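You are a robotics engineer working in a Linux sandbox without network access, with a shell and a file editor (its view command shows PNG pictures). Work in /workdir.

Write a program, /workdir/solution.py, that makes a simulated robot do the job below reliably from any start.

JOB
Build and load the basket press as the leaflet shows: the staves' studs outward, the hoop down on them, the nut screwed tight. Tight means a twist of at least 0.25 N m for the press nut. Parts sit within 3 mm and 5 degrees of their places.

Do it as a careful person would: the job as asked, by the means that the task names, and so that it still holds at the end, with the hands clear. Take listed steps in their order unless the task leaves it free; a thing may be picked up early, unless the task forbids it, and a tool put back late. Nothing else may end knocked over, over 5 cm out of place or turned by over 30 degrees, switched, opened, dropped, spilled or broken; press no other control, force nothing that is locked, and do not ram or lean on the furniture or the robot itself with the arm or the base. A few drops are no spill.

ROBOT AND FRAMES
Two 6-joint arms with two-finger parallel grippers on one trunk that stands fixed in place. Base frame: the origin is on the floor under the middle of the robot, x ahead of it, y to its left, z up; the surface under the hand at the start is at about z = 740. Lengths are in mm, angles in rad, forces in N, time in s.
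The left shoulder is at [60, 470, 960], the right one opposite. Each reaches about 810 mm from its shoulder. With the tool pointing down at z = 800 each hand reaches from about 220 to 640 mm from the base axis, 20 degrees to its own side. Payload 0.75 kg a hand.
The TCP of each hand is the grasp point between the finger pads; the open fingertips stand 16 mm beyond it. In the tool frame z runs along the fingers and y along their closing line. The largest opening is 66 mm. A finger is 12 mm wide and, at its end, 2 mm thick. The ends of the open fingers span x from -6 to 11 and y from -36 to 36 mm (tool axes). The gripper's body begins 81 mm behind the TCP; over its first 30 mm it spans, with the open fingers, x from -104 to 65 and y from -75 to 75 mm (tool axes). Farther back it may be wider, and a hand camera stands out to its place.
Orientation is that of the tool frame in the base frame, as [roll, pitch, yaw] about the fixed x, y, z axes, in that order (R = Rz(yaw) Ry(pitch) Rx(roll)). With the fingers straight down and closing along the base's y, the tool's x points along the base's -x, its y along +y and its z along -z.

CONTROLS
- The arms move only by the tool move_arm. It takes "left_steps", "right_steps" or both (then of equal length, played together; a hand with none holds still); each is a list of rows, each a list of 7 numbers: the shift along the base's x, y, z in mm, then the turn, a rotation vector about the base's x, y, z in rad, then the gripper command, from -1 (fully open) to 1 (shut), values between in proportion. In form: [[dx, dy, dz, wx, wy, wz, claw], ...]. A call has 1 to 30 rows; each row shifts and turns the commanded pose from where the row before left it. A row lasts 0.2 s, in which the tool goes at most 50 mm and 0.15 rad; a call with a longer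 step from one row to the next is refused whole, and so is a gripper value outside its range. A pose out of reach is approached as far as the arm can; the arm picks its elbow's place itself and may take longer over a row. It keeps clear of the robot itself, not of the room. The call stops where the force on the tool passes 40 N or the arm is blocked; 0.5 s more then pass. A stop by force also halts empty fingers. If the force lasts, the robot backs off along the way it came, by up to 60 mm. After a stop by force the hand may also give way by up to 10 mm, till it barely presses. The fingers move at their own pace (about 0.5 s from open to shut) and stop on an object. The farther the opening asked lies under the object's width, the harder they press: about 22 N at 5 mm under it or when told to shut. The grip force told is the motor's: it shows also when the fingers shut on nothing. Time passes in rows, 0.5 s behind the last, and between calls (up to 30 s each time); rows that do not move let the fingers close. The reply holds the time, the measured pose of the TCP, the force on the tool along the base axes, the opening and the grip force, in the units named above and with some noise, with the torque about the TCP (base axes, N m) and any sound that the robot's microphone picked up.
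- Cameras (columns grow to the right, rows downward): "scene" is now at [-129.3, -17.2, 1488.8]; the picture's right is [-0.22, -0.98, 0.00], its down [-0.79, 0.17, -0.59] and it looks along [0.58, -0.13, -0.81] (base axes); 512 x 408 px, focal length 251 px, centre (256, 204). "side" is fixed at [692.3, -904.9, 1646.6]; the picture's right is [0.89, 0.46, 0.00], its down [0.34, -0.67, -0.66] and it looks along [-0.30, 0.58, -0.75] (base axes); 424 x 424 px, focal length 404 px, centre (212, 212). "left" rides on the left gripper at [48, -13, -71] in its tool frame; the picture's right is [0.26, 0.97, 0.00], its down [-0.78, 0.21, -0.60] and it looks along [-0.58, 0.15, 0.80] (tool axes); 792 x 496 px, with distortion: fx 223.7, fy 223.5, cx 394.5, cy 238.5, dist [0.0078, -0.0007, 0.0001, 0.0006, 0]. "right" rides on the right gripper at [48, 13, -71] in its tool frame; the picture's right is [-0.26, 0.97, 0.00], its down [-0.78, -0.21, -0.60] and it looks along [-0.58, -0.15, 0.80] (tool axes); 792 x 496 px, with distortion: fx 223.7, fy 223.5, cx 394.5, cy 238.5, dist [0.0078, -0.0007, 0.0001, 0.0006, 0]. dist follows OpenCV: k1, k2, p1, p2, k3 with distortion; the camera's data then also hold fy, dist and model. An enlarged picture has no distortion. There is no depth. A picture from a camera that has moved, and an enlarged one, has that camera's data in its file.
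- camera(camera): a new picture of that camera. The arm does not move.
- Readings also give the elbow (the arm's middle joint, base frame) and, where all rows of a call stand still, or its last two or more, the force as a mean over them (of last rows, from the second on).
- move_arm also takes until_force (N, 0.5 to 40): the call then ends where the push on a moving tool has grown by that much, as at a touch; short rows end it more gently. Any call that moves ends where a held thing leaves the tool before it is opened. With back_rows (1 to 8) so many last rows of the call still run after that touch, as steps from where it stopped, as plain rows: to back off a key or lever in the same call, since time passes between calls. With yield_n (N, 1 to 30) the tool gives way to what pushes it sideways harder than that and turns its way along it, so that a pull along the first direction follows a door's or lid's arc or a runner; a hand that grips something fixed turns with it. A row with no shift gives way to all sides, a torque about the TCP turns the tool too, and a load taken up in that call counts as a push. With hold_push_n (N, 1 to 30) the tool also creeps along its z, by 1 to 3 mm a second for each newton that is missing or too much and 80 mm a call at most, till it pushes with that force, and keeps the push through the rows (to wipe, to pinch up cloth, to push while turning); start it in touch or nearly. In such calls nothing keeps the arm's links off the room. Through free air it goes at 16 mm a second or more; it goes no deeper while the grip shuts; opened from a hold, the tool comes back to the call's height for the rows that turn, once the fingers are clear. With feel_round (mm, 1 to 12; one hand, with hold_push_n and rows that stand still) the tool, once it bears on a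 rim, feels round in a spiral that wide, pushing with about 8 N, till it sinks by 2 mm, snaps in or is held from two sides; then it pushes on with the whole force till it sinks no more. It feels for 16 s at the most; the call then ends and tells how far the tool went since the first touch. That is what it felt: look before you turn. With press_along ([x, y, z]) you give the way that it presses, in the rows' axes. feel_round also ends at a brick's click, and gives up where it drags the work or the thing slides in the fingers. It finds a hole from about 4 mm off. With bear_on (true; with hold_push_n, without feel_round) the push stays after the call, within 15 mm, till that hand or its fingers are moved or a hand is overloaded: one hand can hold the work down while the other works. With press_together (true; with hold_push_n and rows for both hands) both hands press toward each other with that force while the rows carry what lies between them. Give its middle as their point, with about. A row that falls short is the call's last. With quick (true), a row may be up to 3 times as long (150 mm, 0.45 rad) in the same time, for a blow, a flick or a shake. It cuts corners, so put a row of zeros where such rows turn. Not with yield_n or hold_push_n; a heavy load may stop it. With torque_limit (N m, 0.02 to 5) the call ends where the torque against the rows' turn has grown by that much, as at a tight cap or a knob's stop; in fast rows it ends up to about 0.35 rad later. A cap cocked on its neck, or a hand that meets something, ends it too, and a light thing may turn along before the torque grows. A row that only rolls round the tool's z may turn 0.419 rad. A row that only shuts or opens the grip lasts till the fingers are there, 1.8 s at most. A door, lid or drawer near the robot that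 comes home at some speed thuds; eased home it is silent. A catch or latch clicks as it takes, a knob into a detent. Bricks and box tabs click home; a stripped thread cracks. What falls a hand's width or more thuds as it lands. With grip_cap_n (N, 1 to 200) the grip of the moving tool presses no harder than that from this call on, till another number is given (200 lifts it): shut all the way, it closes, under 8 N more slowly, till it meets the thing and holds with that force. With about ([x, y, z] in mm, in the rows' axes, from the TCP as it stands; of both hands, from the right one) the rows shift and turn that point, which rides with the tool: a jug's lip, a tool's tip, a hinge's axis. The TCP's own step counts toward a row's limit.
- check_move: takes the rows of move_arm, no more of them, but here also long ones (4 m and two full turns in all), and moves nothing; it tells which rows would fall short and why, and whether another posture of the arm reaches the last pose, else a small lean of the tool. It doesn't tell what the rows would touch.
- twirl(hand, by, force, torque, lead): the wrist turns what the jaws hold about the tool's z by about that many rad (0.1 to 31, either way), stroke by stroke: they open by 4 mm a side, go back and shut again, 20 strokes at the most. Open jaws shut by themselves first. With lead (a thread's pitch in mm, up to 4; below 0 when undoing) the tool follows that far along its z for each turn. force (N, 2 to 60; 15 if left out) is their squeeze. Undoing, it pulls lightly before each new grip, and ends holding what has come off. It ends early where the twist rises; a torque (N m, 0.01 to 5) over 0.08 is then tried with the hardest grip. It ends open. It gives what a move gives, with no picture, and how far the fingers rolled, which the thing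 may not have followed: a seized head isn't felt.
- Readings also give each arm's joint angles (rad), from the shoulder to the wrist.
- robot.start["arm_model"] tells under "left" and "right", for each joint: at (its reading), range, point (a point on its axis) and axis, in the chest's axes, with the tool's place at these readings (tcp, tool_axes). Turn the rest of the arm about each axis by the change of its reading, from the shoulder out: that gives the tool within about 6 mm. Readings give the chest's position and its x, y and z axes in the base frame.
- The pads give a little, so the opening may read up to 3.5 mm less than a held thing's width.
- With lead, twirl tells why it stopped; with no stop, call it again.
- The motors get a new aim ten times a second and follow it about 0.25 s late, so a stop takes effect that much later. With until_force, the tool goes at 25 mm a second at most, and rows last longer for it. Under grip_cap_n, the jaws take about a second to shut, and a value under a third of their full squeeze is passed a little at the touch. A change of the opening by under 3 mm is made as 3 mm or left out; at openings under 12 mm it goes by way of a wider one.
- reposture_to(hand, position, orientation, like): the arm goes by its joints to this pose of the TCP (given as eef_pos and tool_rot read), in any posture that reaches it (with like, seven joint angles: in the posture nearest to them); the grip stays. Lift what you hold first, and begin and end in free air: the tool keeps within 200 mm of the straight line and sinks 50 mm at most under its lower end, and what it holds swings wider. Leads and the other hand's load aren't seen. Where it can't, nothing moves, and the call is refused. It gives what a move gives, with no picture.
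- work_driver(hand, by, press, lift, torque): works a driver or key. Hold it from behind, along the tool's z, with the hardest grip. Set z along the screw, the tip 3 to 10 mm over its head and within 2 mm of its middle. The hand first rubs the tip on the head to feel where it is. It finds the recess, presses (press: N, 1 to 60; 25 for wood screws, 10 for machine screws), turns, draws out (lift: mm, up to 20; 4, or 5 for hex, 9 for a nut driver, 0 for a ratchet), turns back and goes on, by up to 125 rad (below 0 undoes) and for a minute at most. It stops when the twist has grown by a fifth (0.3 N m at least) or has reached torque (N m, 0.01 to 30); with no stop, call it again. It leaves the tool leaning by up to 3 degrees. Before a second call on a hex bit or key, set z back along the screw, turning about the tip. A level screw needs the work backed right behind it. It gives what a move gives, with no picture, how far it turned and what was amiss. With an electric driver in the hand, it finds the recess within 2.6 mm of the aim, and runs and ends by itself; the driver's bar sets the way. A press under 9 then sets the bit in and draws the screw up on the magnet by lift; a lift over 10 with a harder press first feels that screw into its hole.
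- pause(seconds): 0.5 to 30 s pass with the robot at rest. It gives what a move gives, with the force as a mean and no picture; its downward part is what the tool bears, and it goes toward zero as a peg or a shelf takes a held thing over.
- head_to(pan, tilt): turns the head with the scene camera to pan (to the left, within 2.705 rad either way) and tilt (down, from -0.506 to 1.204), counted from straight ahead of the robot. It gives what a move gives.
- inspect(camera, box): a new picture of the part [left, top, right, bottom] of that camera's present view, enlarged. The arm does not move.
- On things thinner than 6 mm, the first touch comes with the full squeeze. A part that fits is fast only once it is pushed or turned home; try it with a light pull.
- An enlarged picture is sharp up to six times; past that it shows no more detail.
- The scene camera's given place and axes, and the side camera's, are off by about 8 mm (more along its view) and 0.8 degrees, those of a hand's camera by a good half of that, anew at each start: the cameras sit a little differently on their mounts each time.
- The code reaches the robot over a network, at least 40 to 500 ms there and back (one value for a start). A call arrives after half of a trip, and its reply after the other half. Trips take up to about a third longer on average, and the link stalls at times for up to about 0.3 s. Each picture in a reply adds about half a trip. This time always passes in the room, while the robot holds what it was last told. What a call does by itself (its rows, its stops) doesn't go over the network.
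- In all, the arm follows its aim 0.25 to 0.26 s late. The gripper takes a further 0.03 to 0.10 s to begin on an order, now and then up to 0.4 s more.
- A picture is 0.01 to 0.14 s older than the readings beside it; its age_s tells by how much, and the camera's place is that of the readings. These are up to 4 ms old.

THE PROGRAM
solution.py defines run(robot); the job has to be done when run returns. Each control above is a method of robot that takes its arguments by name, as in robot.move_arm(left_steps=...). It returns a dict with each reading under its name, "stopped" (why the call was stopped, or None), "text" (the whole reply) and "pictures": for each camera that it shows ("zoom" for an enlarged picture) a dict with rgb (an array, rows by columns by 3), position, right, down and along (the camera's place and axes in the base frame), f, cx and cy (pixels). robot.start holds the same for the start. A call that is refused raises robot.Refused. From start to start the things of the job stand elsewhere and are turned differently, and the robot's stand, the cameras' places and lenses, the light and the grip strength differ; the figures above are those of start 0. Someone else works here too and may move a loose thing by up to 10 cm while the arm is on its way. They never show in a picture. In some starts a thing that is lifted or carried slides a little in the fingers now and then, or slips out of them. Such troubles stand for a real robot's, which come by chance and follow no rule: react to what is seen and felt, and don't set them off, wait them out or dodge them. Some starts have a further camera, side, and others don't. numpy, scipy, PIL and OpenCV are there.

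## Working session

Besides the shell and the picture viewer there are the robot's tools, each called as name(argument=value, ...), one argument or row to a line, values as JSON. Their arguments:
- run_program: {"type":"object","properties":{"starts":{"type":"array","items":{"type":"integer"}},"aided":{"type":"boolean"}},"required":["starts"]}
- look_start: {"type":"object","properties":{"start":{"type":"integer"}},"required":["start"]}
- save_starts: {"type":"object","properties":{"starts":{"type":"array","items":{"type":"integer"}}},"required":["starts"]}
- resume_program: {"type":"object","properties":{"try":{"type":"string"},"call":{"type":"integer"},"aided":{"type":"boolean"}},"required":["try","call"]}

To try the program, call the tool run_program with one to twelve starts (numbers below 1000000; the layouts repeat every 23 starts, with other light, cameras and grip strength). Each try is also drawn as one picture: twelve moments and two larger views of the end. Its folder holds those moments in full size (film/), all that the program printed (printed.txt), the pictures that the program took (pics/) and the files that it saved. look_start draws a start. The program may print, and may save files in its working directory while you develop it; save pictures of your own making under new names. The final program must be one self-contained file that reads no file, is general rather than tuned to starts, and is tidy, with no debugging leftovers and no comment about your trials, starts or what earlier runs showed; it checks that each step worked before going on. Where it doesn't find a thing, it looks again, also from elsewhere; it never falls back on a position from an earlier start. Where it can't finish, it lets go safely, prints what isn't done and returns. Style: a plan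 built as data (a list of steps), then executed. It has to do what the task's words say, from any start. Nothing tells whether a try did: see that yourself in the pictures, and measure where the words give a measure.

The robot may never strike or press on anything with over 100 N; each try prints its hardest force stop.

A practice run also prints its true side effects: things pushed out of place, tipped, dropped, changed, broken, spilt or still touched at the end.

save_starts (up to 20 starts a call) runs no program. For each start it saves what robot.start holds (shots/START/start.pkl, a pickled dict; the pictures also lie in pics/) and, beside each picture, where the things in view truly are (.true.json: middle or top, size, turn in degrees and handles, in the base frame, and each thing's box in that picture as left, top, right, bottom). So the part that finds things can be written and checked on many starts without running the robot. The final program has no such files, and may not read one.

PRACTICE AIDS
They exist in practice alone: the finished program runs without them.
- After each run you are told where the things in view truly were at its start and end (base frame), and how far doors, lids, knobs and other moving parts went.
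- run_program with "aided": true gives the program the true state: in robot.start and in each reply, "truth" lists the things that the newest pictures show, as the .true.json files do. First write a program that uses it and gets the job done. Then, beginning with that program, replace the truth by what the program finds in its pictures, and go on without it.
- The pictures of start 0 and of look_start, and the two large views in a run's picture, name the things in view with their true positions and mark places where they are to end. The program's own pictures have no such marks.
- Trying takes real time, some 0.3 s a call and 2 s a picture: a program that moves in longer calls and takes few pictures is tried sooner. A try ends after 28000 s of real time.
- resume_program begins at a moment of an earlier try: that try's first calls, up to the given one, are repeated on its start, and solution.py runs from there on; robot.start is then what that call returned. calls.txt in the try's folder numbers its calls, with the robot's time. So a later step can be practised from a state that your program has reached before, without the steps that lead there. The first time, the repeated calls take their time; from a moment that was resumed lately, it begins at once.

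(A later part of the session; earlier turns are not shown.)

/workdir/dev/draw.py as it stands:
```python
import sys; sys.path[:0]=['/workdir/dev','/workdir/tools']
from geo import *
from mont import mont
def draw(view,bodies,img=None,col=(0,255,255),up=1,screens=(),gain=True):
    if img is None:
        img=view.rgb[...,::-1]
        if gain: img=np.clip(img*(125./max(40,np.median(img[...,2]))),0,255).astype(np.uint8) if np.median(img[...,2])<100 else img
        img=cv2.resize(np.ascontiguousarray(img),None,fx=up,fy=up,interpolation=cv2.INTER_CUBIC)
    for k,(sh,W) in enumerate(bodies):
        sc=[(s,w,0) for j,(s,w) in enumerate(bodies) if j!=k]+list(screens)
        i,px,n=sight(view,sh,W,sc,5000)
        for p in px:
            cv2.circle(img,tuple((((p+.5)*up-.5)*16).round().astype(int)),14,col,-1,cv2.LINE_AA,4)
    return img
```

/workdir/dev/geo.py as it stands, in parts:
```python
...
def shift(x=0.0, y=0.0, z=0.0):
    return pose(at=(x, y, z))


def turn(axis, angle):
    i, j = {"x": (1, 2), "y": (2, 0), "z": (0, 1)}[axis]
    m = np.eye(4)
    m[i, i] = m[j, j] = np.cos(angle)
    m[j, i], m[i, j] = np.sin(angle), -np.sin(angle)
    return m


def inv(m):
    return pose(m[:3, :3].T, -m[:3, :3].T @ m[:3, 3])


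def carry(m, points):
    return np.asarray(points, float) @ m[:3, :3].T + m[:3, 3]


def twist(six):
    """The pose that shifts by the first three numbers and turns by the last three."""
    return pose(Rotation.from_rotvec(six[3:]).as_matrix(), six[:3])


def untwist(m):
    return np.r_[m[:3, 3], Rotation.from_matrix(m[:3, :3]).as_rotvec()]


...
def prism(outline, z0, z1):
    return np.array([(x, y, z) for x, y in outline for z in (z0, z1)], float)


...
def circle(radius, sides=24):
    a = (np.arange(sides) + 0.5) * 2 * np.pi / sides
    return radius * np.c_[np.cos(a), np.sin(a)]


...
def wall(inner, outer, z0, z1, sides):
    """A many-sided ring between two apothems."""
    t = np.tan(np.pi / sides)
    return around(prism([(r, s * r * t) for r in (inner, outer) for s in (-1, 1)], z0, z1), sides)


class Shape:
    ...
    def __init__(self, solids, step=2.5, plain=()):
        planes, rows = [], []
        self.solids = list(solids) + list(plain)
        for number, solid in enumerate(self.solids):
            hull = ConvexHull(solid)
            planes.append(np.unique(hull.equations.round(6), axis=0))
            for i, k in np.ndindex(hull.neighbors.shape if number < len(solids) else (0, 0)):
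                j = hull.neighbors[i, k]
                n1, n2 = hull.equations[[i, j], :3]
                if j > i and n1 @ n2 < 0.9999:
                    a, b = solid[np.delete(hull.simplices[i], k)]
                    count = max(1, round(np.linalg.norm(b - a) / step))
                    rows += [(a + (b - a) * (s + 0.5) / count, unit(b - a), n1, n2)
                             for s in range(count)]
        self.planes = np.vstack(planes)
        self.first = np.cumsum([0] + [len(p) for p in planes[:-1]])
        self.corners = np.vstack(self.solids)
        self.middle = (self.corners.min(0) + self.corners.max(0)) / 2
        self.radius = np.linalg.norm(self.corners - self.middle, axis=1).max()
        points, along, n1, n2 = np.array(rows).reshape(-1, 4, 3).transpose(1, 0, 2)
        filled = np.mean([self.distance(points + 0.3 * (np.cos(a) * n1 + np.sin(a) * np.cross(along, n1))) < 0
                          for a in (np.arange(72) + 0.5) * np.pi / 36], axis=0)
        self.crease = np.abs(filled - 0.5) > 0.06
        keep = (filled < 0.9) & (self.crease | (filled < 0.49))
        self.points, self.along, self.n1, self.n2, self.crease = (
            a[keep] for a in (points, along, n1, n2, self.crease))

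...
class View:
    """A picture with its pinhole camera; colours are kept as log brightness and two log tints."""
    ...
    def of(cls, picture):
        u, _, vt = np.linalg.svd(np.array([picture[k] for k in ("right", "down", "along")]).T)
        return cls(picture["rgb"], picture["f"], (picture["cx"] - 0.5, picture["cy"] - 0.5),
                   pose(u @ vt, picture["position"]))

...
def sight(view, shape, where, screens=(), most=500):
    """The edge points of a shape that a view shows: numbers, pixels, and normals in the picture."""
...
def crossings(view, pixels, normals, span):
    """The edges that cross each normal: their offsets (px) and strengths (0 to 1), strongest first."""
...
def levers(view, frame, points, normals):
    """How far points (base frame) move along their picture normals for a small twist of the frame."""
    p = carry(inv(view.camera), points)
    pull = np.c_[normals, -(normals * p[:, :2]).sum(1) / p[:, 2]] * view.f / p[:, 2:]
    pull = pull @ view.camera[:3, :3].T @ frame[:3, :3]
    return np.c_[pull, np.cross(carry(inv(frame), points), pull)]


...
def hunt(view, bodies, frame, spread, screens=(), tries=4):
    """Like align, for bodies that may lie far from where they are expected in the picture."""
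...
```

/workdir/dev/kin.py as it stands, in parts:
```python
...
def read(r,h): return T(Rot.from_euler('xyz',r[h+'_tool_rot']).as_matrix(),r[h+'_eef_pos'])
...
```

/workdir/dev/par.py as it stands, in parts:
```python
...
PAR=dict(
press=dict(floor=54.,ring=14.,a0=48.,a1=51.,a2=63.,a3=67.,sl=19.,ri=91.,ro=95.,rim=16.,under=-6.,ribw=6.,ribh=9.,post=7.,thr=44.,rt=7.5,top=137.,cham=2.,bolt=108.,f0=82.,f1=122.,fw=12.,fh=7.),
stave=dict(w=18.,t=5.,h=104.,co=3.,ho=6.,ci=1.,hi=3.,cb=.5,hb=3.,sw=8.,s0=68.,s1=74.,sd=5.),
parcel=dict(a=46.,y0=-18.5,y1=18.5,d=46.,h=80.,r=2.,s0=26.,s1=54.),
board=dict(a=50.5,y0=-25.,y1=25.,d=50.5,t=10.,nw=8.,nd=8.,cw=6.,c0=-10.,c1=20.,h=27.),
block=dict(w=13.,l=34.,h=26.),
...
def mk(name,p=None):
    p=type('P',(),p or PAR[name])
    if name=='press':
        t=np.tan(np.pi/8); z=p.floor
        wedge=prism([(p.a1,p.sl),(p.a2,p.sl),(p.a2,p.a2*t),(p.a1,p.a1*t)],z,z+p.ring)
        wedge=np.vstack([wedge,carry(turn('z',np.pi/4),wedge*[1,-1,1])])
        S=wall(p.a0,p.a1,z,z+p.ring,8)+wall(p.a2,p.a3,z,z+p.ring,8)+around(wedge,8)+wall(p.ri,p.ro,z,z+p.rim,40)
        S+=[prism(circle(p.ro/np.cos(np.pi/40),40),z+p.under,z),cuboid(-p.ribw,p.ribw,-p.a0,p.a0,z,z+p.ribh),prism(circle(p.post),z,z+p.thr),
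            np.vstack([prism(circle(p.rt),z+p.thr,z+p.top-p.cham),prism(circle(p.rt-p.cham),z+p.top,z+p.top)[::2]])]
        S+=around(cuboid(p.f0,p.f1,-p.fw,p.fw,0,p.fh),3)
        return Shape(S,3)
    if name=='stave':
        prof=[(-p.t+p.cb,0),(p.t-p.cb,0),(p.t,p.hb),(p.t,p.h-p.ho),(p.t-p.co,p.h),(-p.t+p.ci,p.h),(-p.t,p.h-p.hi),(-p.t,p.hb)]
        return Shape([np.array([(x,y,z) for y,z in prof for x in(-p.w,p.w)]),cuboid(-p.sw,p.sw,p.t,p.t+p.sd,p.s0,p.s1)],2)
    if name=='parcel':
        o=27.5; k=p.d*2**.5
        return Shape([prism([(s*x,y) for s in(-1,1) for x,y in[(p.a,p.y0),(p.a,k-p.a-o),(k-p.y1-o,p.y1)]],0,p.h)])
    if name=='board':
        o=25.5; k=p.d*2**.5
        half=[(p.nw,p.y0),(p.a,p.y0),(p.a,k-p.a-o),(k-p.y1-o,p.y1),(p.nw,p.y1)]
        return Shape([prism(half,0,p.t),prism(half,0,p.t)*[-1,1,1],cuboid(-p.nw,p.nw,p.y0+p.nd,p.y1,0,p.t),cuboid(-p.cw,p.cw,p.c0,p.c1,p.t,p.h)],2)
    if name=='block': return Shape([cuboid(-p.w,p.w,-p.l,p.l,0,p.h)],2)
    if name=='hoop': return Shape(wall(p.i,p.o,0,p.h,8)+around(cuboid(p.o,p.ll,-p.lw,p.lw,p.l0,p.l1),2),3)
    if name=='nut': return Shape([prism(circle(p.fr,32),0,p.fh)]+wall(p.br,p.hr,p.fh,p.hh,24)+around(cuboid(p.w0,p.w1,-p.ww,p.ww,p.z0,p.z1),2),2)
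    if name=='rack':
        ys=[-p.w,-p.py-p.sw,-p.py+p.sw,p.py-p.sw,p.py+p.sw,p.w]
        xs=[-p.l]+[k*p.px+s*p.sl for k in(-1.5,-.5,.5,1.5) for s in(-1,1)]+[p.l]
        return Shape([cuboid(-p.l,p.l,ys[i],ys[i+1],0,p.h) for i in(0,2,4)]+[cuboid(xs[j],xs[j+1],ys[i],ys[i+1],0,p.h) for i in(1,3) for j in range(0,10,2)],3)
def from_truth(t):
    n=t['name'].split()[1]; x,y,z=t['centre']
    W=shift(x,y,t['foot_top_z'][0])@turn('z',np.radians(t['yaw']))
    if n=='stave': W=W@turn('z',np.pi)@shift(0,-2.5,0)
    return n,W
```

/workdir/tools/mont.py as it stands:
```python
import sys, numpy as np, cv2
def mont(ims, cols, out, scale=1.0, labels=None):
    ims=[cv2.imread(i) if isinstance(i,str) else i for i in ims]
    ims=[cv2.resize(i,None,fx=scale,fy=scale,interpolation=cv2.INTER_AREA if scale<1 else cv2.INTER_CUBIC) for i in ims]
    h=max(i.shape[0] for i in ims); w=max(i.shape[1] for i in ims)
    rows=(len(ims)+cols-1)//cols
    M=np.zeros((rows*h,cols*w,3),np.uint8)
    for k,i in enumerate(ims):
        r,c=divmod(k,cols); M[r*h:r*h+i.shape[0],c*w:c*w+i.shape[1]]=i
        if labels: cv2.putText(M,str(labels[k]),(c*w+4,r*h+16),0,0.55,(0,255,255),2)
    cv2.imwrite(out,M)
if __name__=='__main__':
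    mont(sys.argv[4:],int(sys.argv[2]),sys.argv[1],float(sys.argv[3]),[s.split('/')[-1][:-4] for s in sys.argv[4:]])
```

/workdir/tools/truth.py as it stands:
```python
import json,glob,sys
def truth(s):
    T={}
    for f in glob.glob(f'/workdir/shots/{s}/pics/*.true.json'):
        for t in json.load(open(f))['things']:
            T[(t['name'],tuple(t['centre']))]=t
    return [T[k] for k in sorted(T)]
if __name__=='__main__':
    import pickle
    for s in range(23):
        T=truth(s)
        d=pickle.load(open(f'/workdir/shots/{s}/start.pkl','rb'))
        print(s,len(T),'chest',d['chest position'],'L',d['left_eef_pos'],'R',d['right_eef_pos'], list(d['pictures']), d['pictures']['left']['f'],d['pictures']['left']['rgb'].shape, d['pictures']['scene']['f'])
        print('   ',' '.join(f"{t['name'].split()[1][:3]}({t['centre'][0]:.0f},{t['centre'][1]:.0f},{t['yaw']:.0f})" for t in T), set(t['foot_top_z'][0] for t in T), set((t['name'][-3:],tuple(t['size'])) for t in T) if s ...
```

View /workdir/v/a.png

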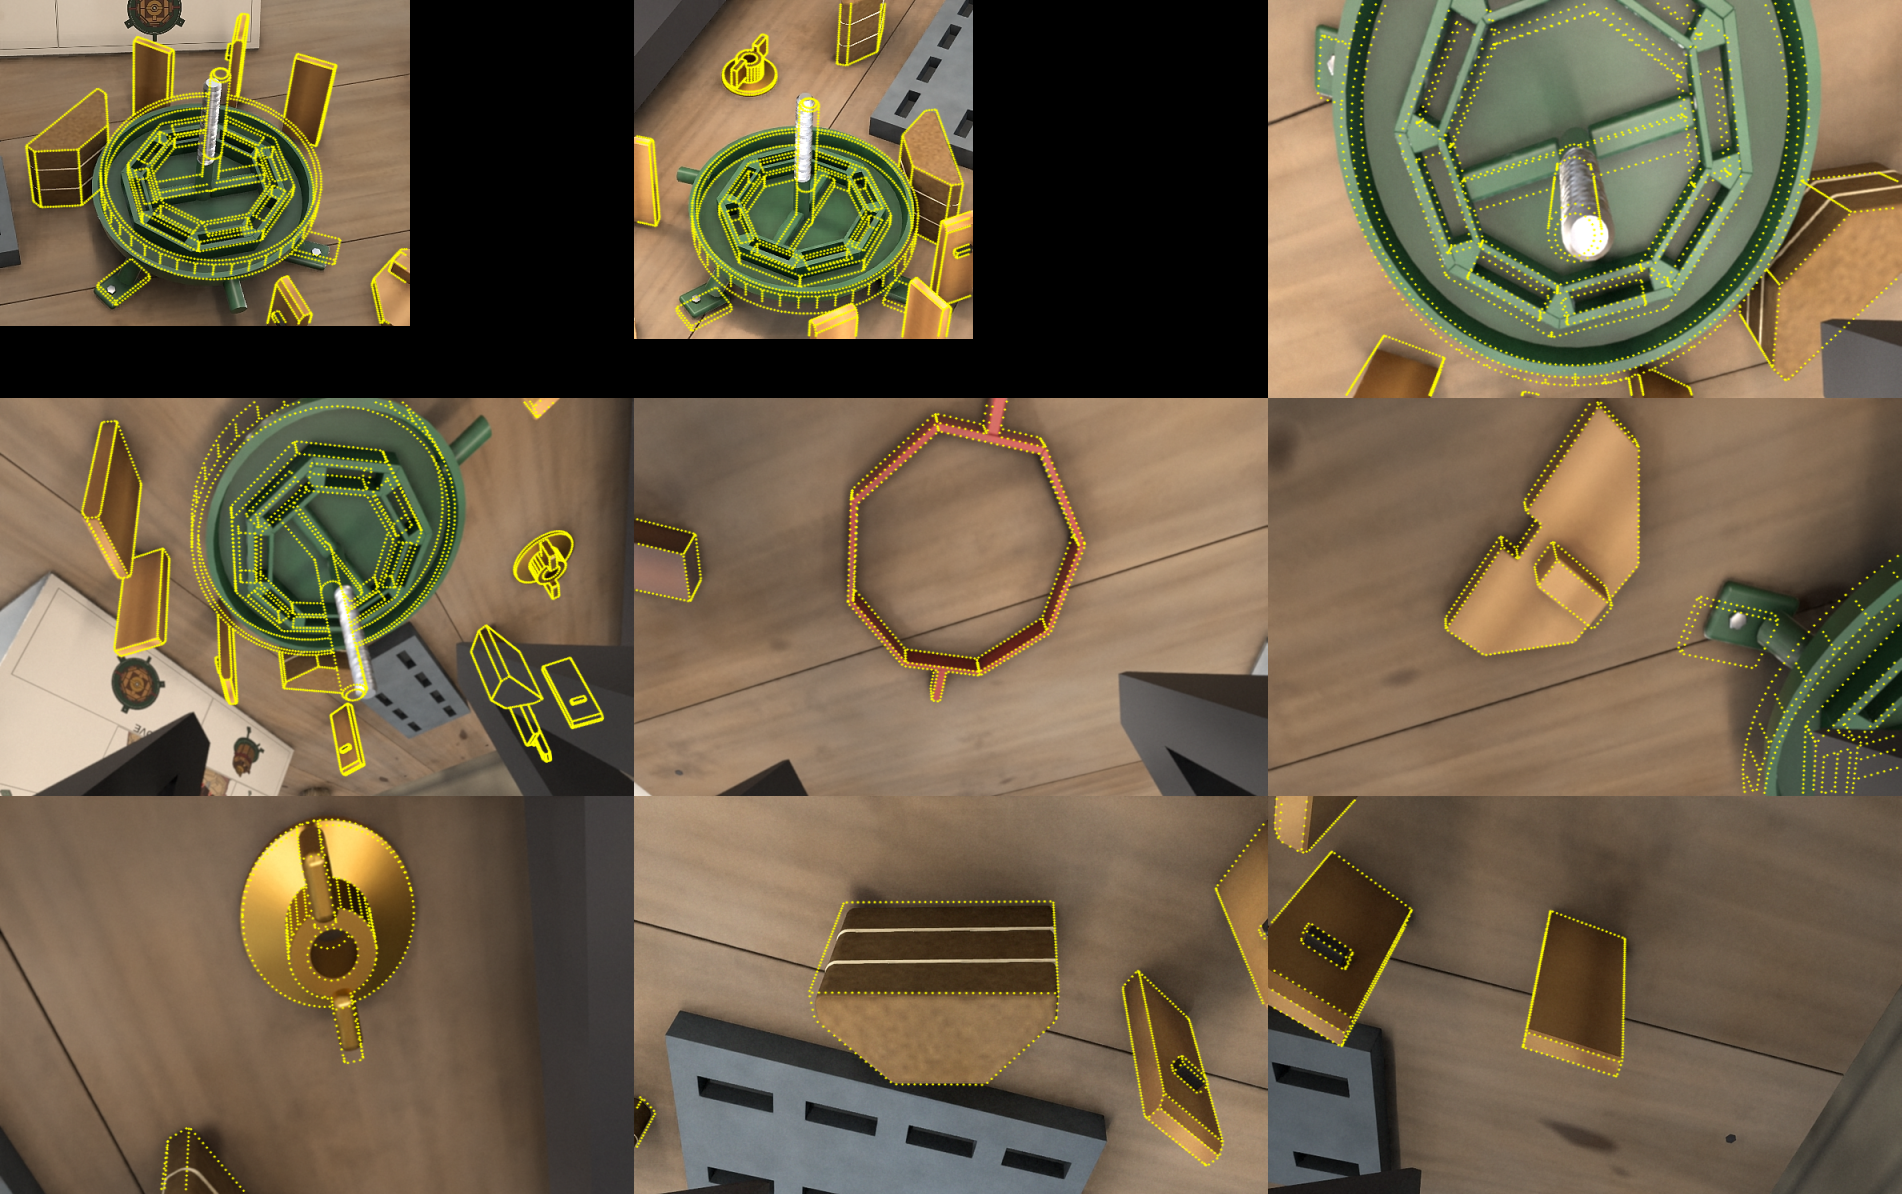

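```bash
cd /workdir/dev; python3 - <<'E'
s=open('geo.py').read()
s=s.replace("keep = (filled < 0.9) & (self.crease | (filled < 0.49))","keep = (filled < 0.9) & (self.crease | ((filled < 0.49) & ((n1 * n2).sum(1) > 0.8)))")
open('geo.py','w').write(s)
s=open('par.py').read()
s=s.replace("+wall(p.br,p.hr,p.fh,p.hh,24)+","+[prism(circle(p.hr/np.cos(np.pi/24)),p.fh,p.hh-2)]+wall(p.br,p.hr,p.hh-2,p.hh,24)+")
open('par.py','w').write(s)
E
cat > bundle.py <<'E'
from draw import *
from par import *
from scipy.spatial import cKDTree
import pickle,time,copy
np.set_printoptions(precision=2,suppress=True,linewidth=160)
def bundle(views,group,cam_prior,B,body_prior,PARS,free,spans,screens=None,sig=1.0,only=None):
    """views: list of View; group[i]: camera unknown id; B: list of [name,W]; only[i]: body numbers in view i"""
    ng=max(group)+1; keys=[(n,k) for n in free for k in free[n]]
    N=6*ng+6*len(B)+len(keys); tot=np.zeros(N)
    pri=np.r_[np.concatenate([cam_prior[g] for g in range(ng)]),np.concatenate(body_prior),np.full(len(keys),3.)]
    for span in spans:
        SH={n:mk(n,PARS[n]) for n in set(b[0] for b in B)}
        D={}
        for n,k in keys:
            p=dict(PARS[n]);p[k]+=0.02; s2=mk(n,p); s=SH[n]
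            f=lambda s:np.c_[s.points,np.abs(s.along)*3]
            d,j=cKDTree(f(s2)).query(f(s)); dd=(s2.points[j]-s.points); dd-=s.along*(dd*s.along).sum(1)[:,None]
            dd[np.linalg.norm(dd,axis=1)>.1]=0; D[n,k]=dd/0.02
        J=[];O=[];S=[];who=[]
        for i,v in enumerate(views):
            for b,(n,W) in enumerate(B):
                if only and b not in only[i]: continue
                sc=[(SH[m],X,0.) for j,(m,X) in enumerate(B) if j!=b and (not only or j in only[i])]+(screens(i) if screens else [])
                idx,px,nr=sight(v,SH[n],W,sc,900 if n=='press' else 250)
                if len(idx)<8: continue
                off,st=crossings(v,px,nr,6)
                P=carry(W,SH[n].points[idx]); j=np.zeros((len(idx),N),np.float32)
                j[:,6*group[i]:6*group[i]+6]=-levers(v,v.camera,P,nr)
                lv=levers(v,W,P,nr); j[:,6*ng+6*b:6*ng+6*b+6]=lv
                for a,(m,k) in enumerate(keys):
                    if m==n: j[:,6*ng+6*len(B)+a]=(lv[:,:3]*D[m,k][idx]).sum(1)
                J.append(j);O.append(off);S.append(st);who+=[i]*len(idx)
        J=np.vstack(J);O=np.vstack(O);S=np.vstack(S);who=np.array(who);x=np.zeros(N)
        for s in np.geomspace(span,max(span/2,.8),4):
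            m=O-(J@x)[:,None]; w=S*np.exp(-.5*(m/s)**2); w/=.15+w.sum(1,keepdims=True)
            A=((J.T*w.sum(1).astype(np.float32))@J).astype(float)/(4*s*s)+np.diag(1/pri**2); x=np.linalg.solve(A,J.T@(w*O).sum(1)/(4*s*s)-tot/pri**2)
        tot+=x
        for i,v in enumerate(views): v.camera=v.camera@twist(x[6*group[i]:6*group[i]+6])
        for b in range(len(B)): B[b][1]=B[b][1]@twist(x[6*ng+6*b:6*ng+6*b+6])
        for a,(n,k) in enumerate(keys): PARS[n][k]+=x[6*ng+6*len(B)+a]
        hit=(S*np.exp(-.5*(m/1.3)**2)).max(1)
        print(span,len(J),hit.mean().round(3))
    print('per view',{i:round(float(hit[who==i].mean()),2) for i in set(who.tolist())})
    sd=np.sqrt(np.diag(np.linalg.inv(A)))[6*ng+6*len(B):]
    for n in free: print(n,' '.join('%s=%.2f(%.2f)'%(k,PARS[n][k],sd[keys.index((n,k))]) for k in free[n]))
E
cat > g2.py <<'E'
from bundle import *
from truth import truth
L=pickle.load(open('/workdir/runs/007_start0/log.pkl','rb')); cams=pickle.load(open('cams0.pkl','rb'))
SH={n:mk(n) for n in PAR}
B=[list(from_truth(t)) for t in truth(0)]
V=[View.of(l['pic']) for l in L]; C0=[v.camera for v in V]
for i,v in enumerate(V): v.camera=cams[8 if i<9 else 17 if i<18 else i-i%2 if i<32 else i|1]
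# press from the hand views
for i in range(18,32,2):
    M,q,n=hunt(V[i],[(SH['press'],shift(387,-207.5,740))],shift(387,-207.5,800),[8,8,.5,.002,.002,.02]); print(i,q,untwist(M@shift(387,-207.5,740)))
PW=M@shift(387,-207.5,740)
for i in (8,17,63):
  for y in(50,70,90):
    W=shift(430,y,740)@turn('z',np.pi/2)
    M,q,n=hunt(V[i],[(SH['rack'],W)],W,[20,20,.5,.002,.002,.02]); print(i,q,untwist(M@W))
mont([draw(V[8],[(SH['rack'],M@W)],up=2),draw(V[17],[(SH['rack'],M@W)],up=2)],2,'/workdir/v/a.png')
pickle.dump((B+[['press',PW]],[v.camera for v in V]),open('b1.pkl','wb'))
E
python3 g2.py
```

```text
18 0.4895922873265867 [ 379.74 -199.55  738.92    0.      0.      0.  ]
20 0.5257460582459115 [ 379.3  -199.32  739.64   -0.     -0.      0.01]
22 0.49333439493257847 [ 380.45 -200.7   739.61    0.      0.     -0.01]
24 0.45967058662518323 [ 380.63 -200.34  739.37   -0.     -0.      0.01]
26 0.45130154884298235 [ 380.67 -199.14  739.41    0.     -0.      0.  ]
28 0.5145383049291223 [ 379.7  -198.56  739.58   -0.     -0.     -0.  ]
30 0.46967228481547424 [ 379.8  -199.98  739.1     0.      0.     -0.  ]
8 0.4755179071019096 [432.17  74.81 740.2   -0.    -0.     1.58]
8 0.4754564004397593 [432.17  74.82 740.2   -0.    -0.     1.58]
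8 0.47168948035135605 [432.17  74.81 740.2   -0.    -0.     1.58]
17 0.3975276704695303 [429.78  78.54 740.22   0.     0.     1.57]
17 0.40181956126707374 [429.78  78.62 740.21   0.     0.     1.57]
17 0.4117342891023254 [429.85  87.82 740.22   0.    -0.     1.57]
63 0.5321450542407954 [431.12  70.93 740.31  -0.    -0.     1.57]
63 0.5297882994105626 [431.16  71.01 740.32  -0.    -0.     1.57]
63 0.5322283921663407 [431.04  83.87 740.34  -0.    -0.     1.57]
```

View /workdir/v/a.png

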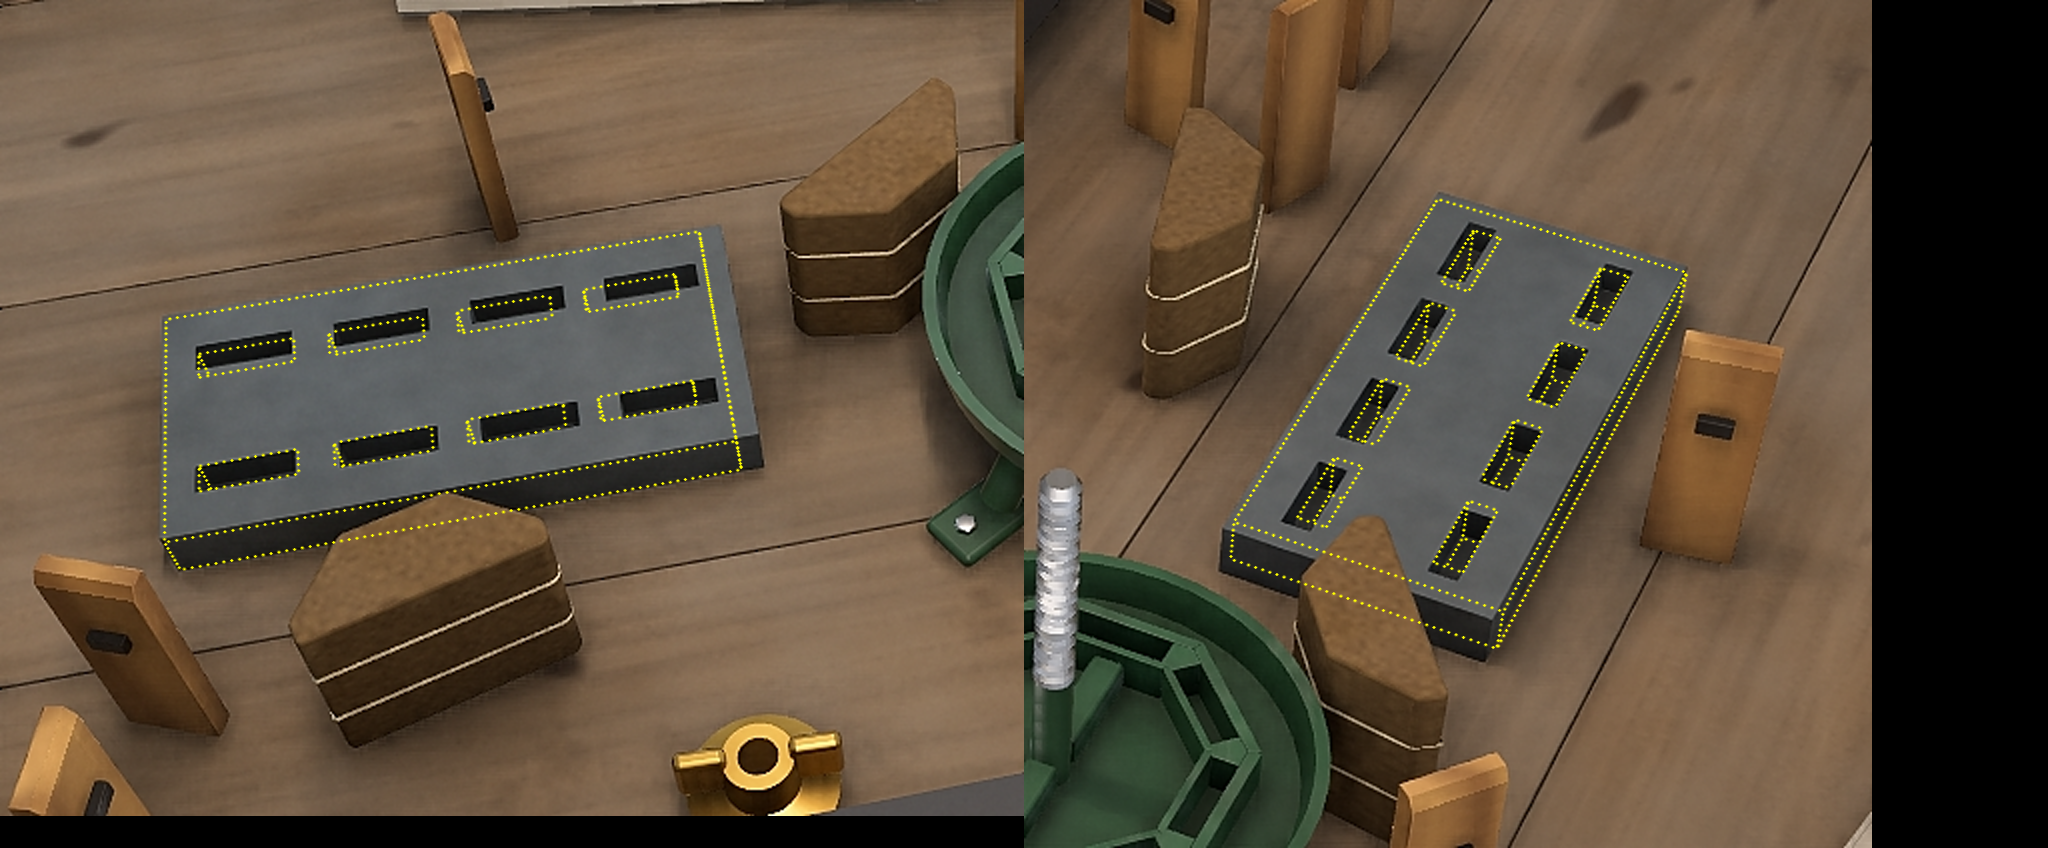

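```bash
cd /workdir/dev; cat > g3.py <<'E'
from bundle import *
L=pickle.load(open('/workdir/runs/007_start0/log.pkl','rb'))
B,cams=pickle.load(open('b1.pkl','rb'))
B[-1][1]=shift(380,-200,740); B.append(['rack',shift(430,80,740)@turn('z',np.pi/2)])
PAR['rack'].update(l=114,px=55,py=30,w=56); PAR['press'].update(f0=78,f1=118)
V=[View.of(l['pic']) for l in L]
for v,c in zip(V,cams): v.camera=c
group=[0]*9+[1]*9+[2+(i-18)//2 for i in range(18,len(V))]
cp=[np.array([10,10,10,.03,.03,.03])]*(max(group)+1)
bp=[np.array([.3,.3,.01,1e-4,1e-4,.005])]*16+[np.array([5,5,.01,1e-4,1e-4,.02])]*2
free={n:[k for k in PAR[n] if k not in('bolt',) and (n,k) not in[('parcel','r'),('parcel','s0'),('parcel','s1'),('stave','h'),('stave','cb'),('stave','hb')]] for n in PAR}
bundle(V,group,cp,B,bp,PAR,free,[4,3,3,2,2,1.5,1.2,1])
print(untwist(B[-2][1]),untwist(B[-1][1]))
pickle.dump((B,[v.camera for v in V],PAR),open('b2.pkl','wb'))
SH={n:mk(n) for n in PAR}; bodies=[(SH[n],W) for n,W in B]
mont([draw(V[i],bodies) for i in(21,23,20,34,46,58)],2,'/workdir/v/a.png',1.2)
E
time python3 g3.py
```

```text
4 101111 0.59
3 102334 0.62
3 101464 0.647
2 101564 0.642
2 101285 0.653
1.5 101312 0.647
1.2 101323 0.648
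1 101229 0.654
per view {0: 0.79, 1: 0.77, 2: 0.7, 3: 0.83, 4: 0.59, 5: 0.81, 6: 0.83, 7: 0.74, 8: 0.8, 9: 0.77, 10: 0.82, 11: 0.63, 12: 0.6, 13: 0.65, 14: 0.68, 15: 0.71, 16: 0.76, 17: 0.77, 18: 0.74, 19: 0.77, 20: 0.73, 21: 0.76, 22: 0.57, 23: 0.78, 24: 0.64, 25: 0.77, 26: 0.66, 27: 0.73, 28: 0.65, 29: 0.79, 30: 0.71, 31: 0.79, 32: 0.79, 33: 0.72, 34: 0.72, 35: 0.55, 36: 0.5, 37: 0.47, 38: 0.76, 39: 0.68, 40: 0.64, 41: 0.61, 42: 0.6, 43: 0.51, 44: 0.58, 45: 0.5, 46: 0.64, 47: 0.64, 48: 0.64, 49: 0.53, 50: 0.65, 51: 0.55, 52: 0.74, 53: 0.62, 54: 0.69, 55: 0.6, 56: 0.61, 57: 0.56, 58: 0.61, 59: 0.66, 60: 0.76, 61: 0.75, 62: 0.71, 63: 0.69, 64: 0.8, 65: 0.68, 66: 0.74, 67: 0.69, 68: 0.8, 69: 0.62}
press floor=51.69(0.09) ring=13.86(0.09) a0=48.76(0.02) a1=51.77(0.02) a2=62.31(0.02) a3=66.96(0.02) sl=18.35(0.02) ri=90.64(0.03) ro=95.91(0.03) rim=12.01(0.09) under=-6.00(3.00) ribw=5.61(0.03) ribh=9.54(0.12) post=6.96(0.04) thr=46.84(0.13) rt=7.08(0.02) top=136.73(0.12) cham=2.02(0.04) f0=80.79(0.17) f1=117.68(0.06) fw=12.01(0.04) fh=5.74(0.10)
stave w=17.75(0.01) t=4.80(0.02) co=2.80(0.03) ho=5.19(0.08) ci=-0.12(0.04) hi=3.00(3.00) sw=6.74(0.06) s0=67.54(0.13) s1=73.16(0.10) sd=4.69(0.04)
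parcel a=45.37(0.03) y0=-17.82(0.22) y1=18.39(0.22) d=46.36(0.15) h=78.28(0.06)
board a=50.37(0.05) y0=-24.86(0.24) y1=24.68(0.24) d=50.25(0.17) t=11.48(0.07) nw=8.37(0.08) nd=7.44(0.08) cw=6.62(0.04) c0=-9.39(0.25) c1=17.95(0.24) h=25.74(0.09)
block w=12.87(0.03) l=33.83(0.03) h=25.23(0.08)
hoop i=63.02(0.05) o=66.10(0.04) h=15.09(0.10) lw=2.98(0.08) ll=91.67(0.16) l0=0.80(0.35) l1=15.26(0.21)
nut fr=28.06(0.03) fh=3.46(0.08) hr=12.96(0.03) hh=25.72(0.09) br=7.13(0.05) ww=2.95(0.04) w0=11.18(0.09) w1=29.39(0.06) z0=10.45(0.20) z1=30.43(0.11)
rack l=114.84(0.05) w=54.96(0.04) h=23.39(0.06) px=54.98(0.05) py=30.03(0.04) sl=18.97(0.05) sw=5.99(0.03)
[ 380.14 -199.99  740.      0.     -0.      0.  ] [430.18  80.2  740.     0.    -0.     1.57]
real	4m58.888s
user	9m18.528s
sys	0m12.367s
```

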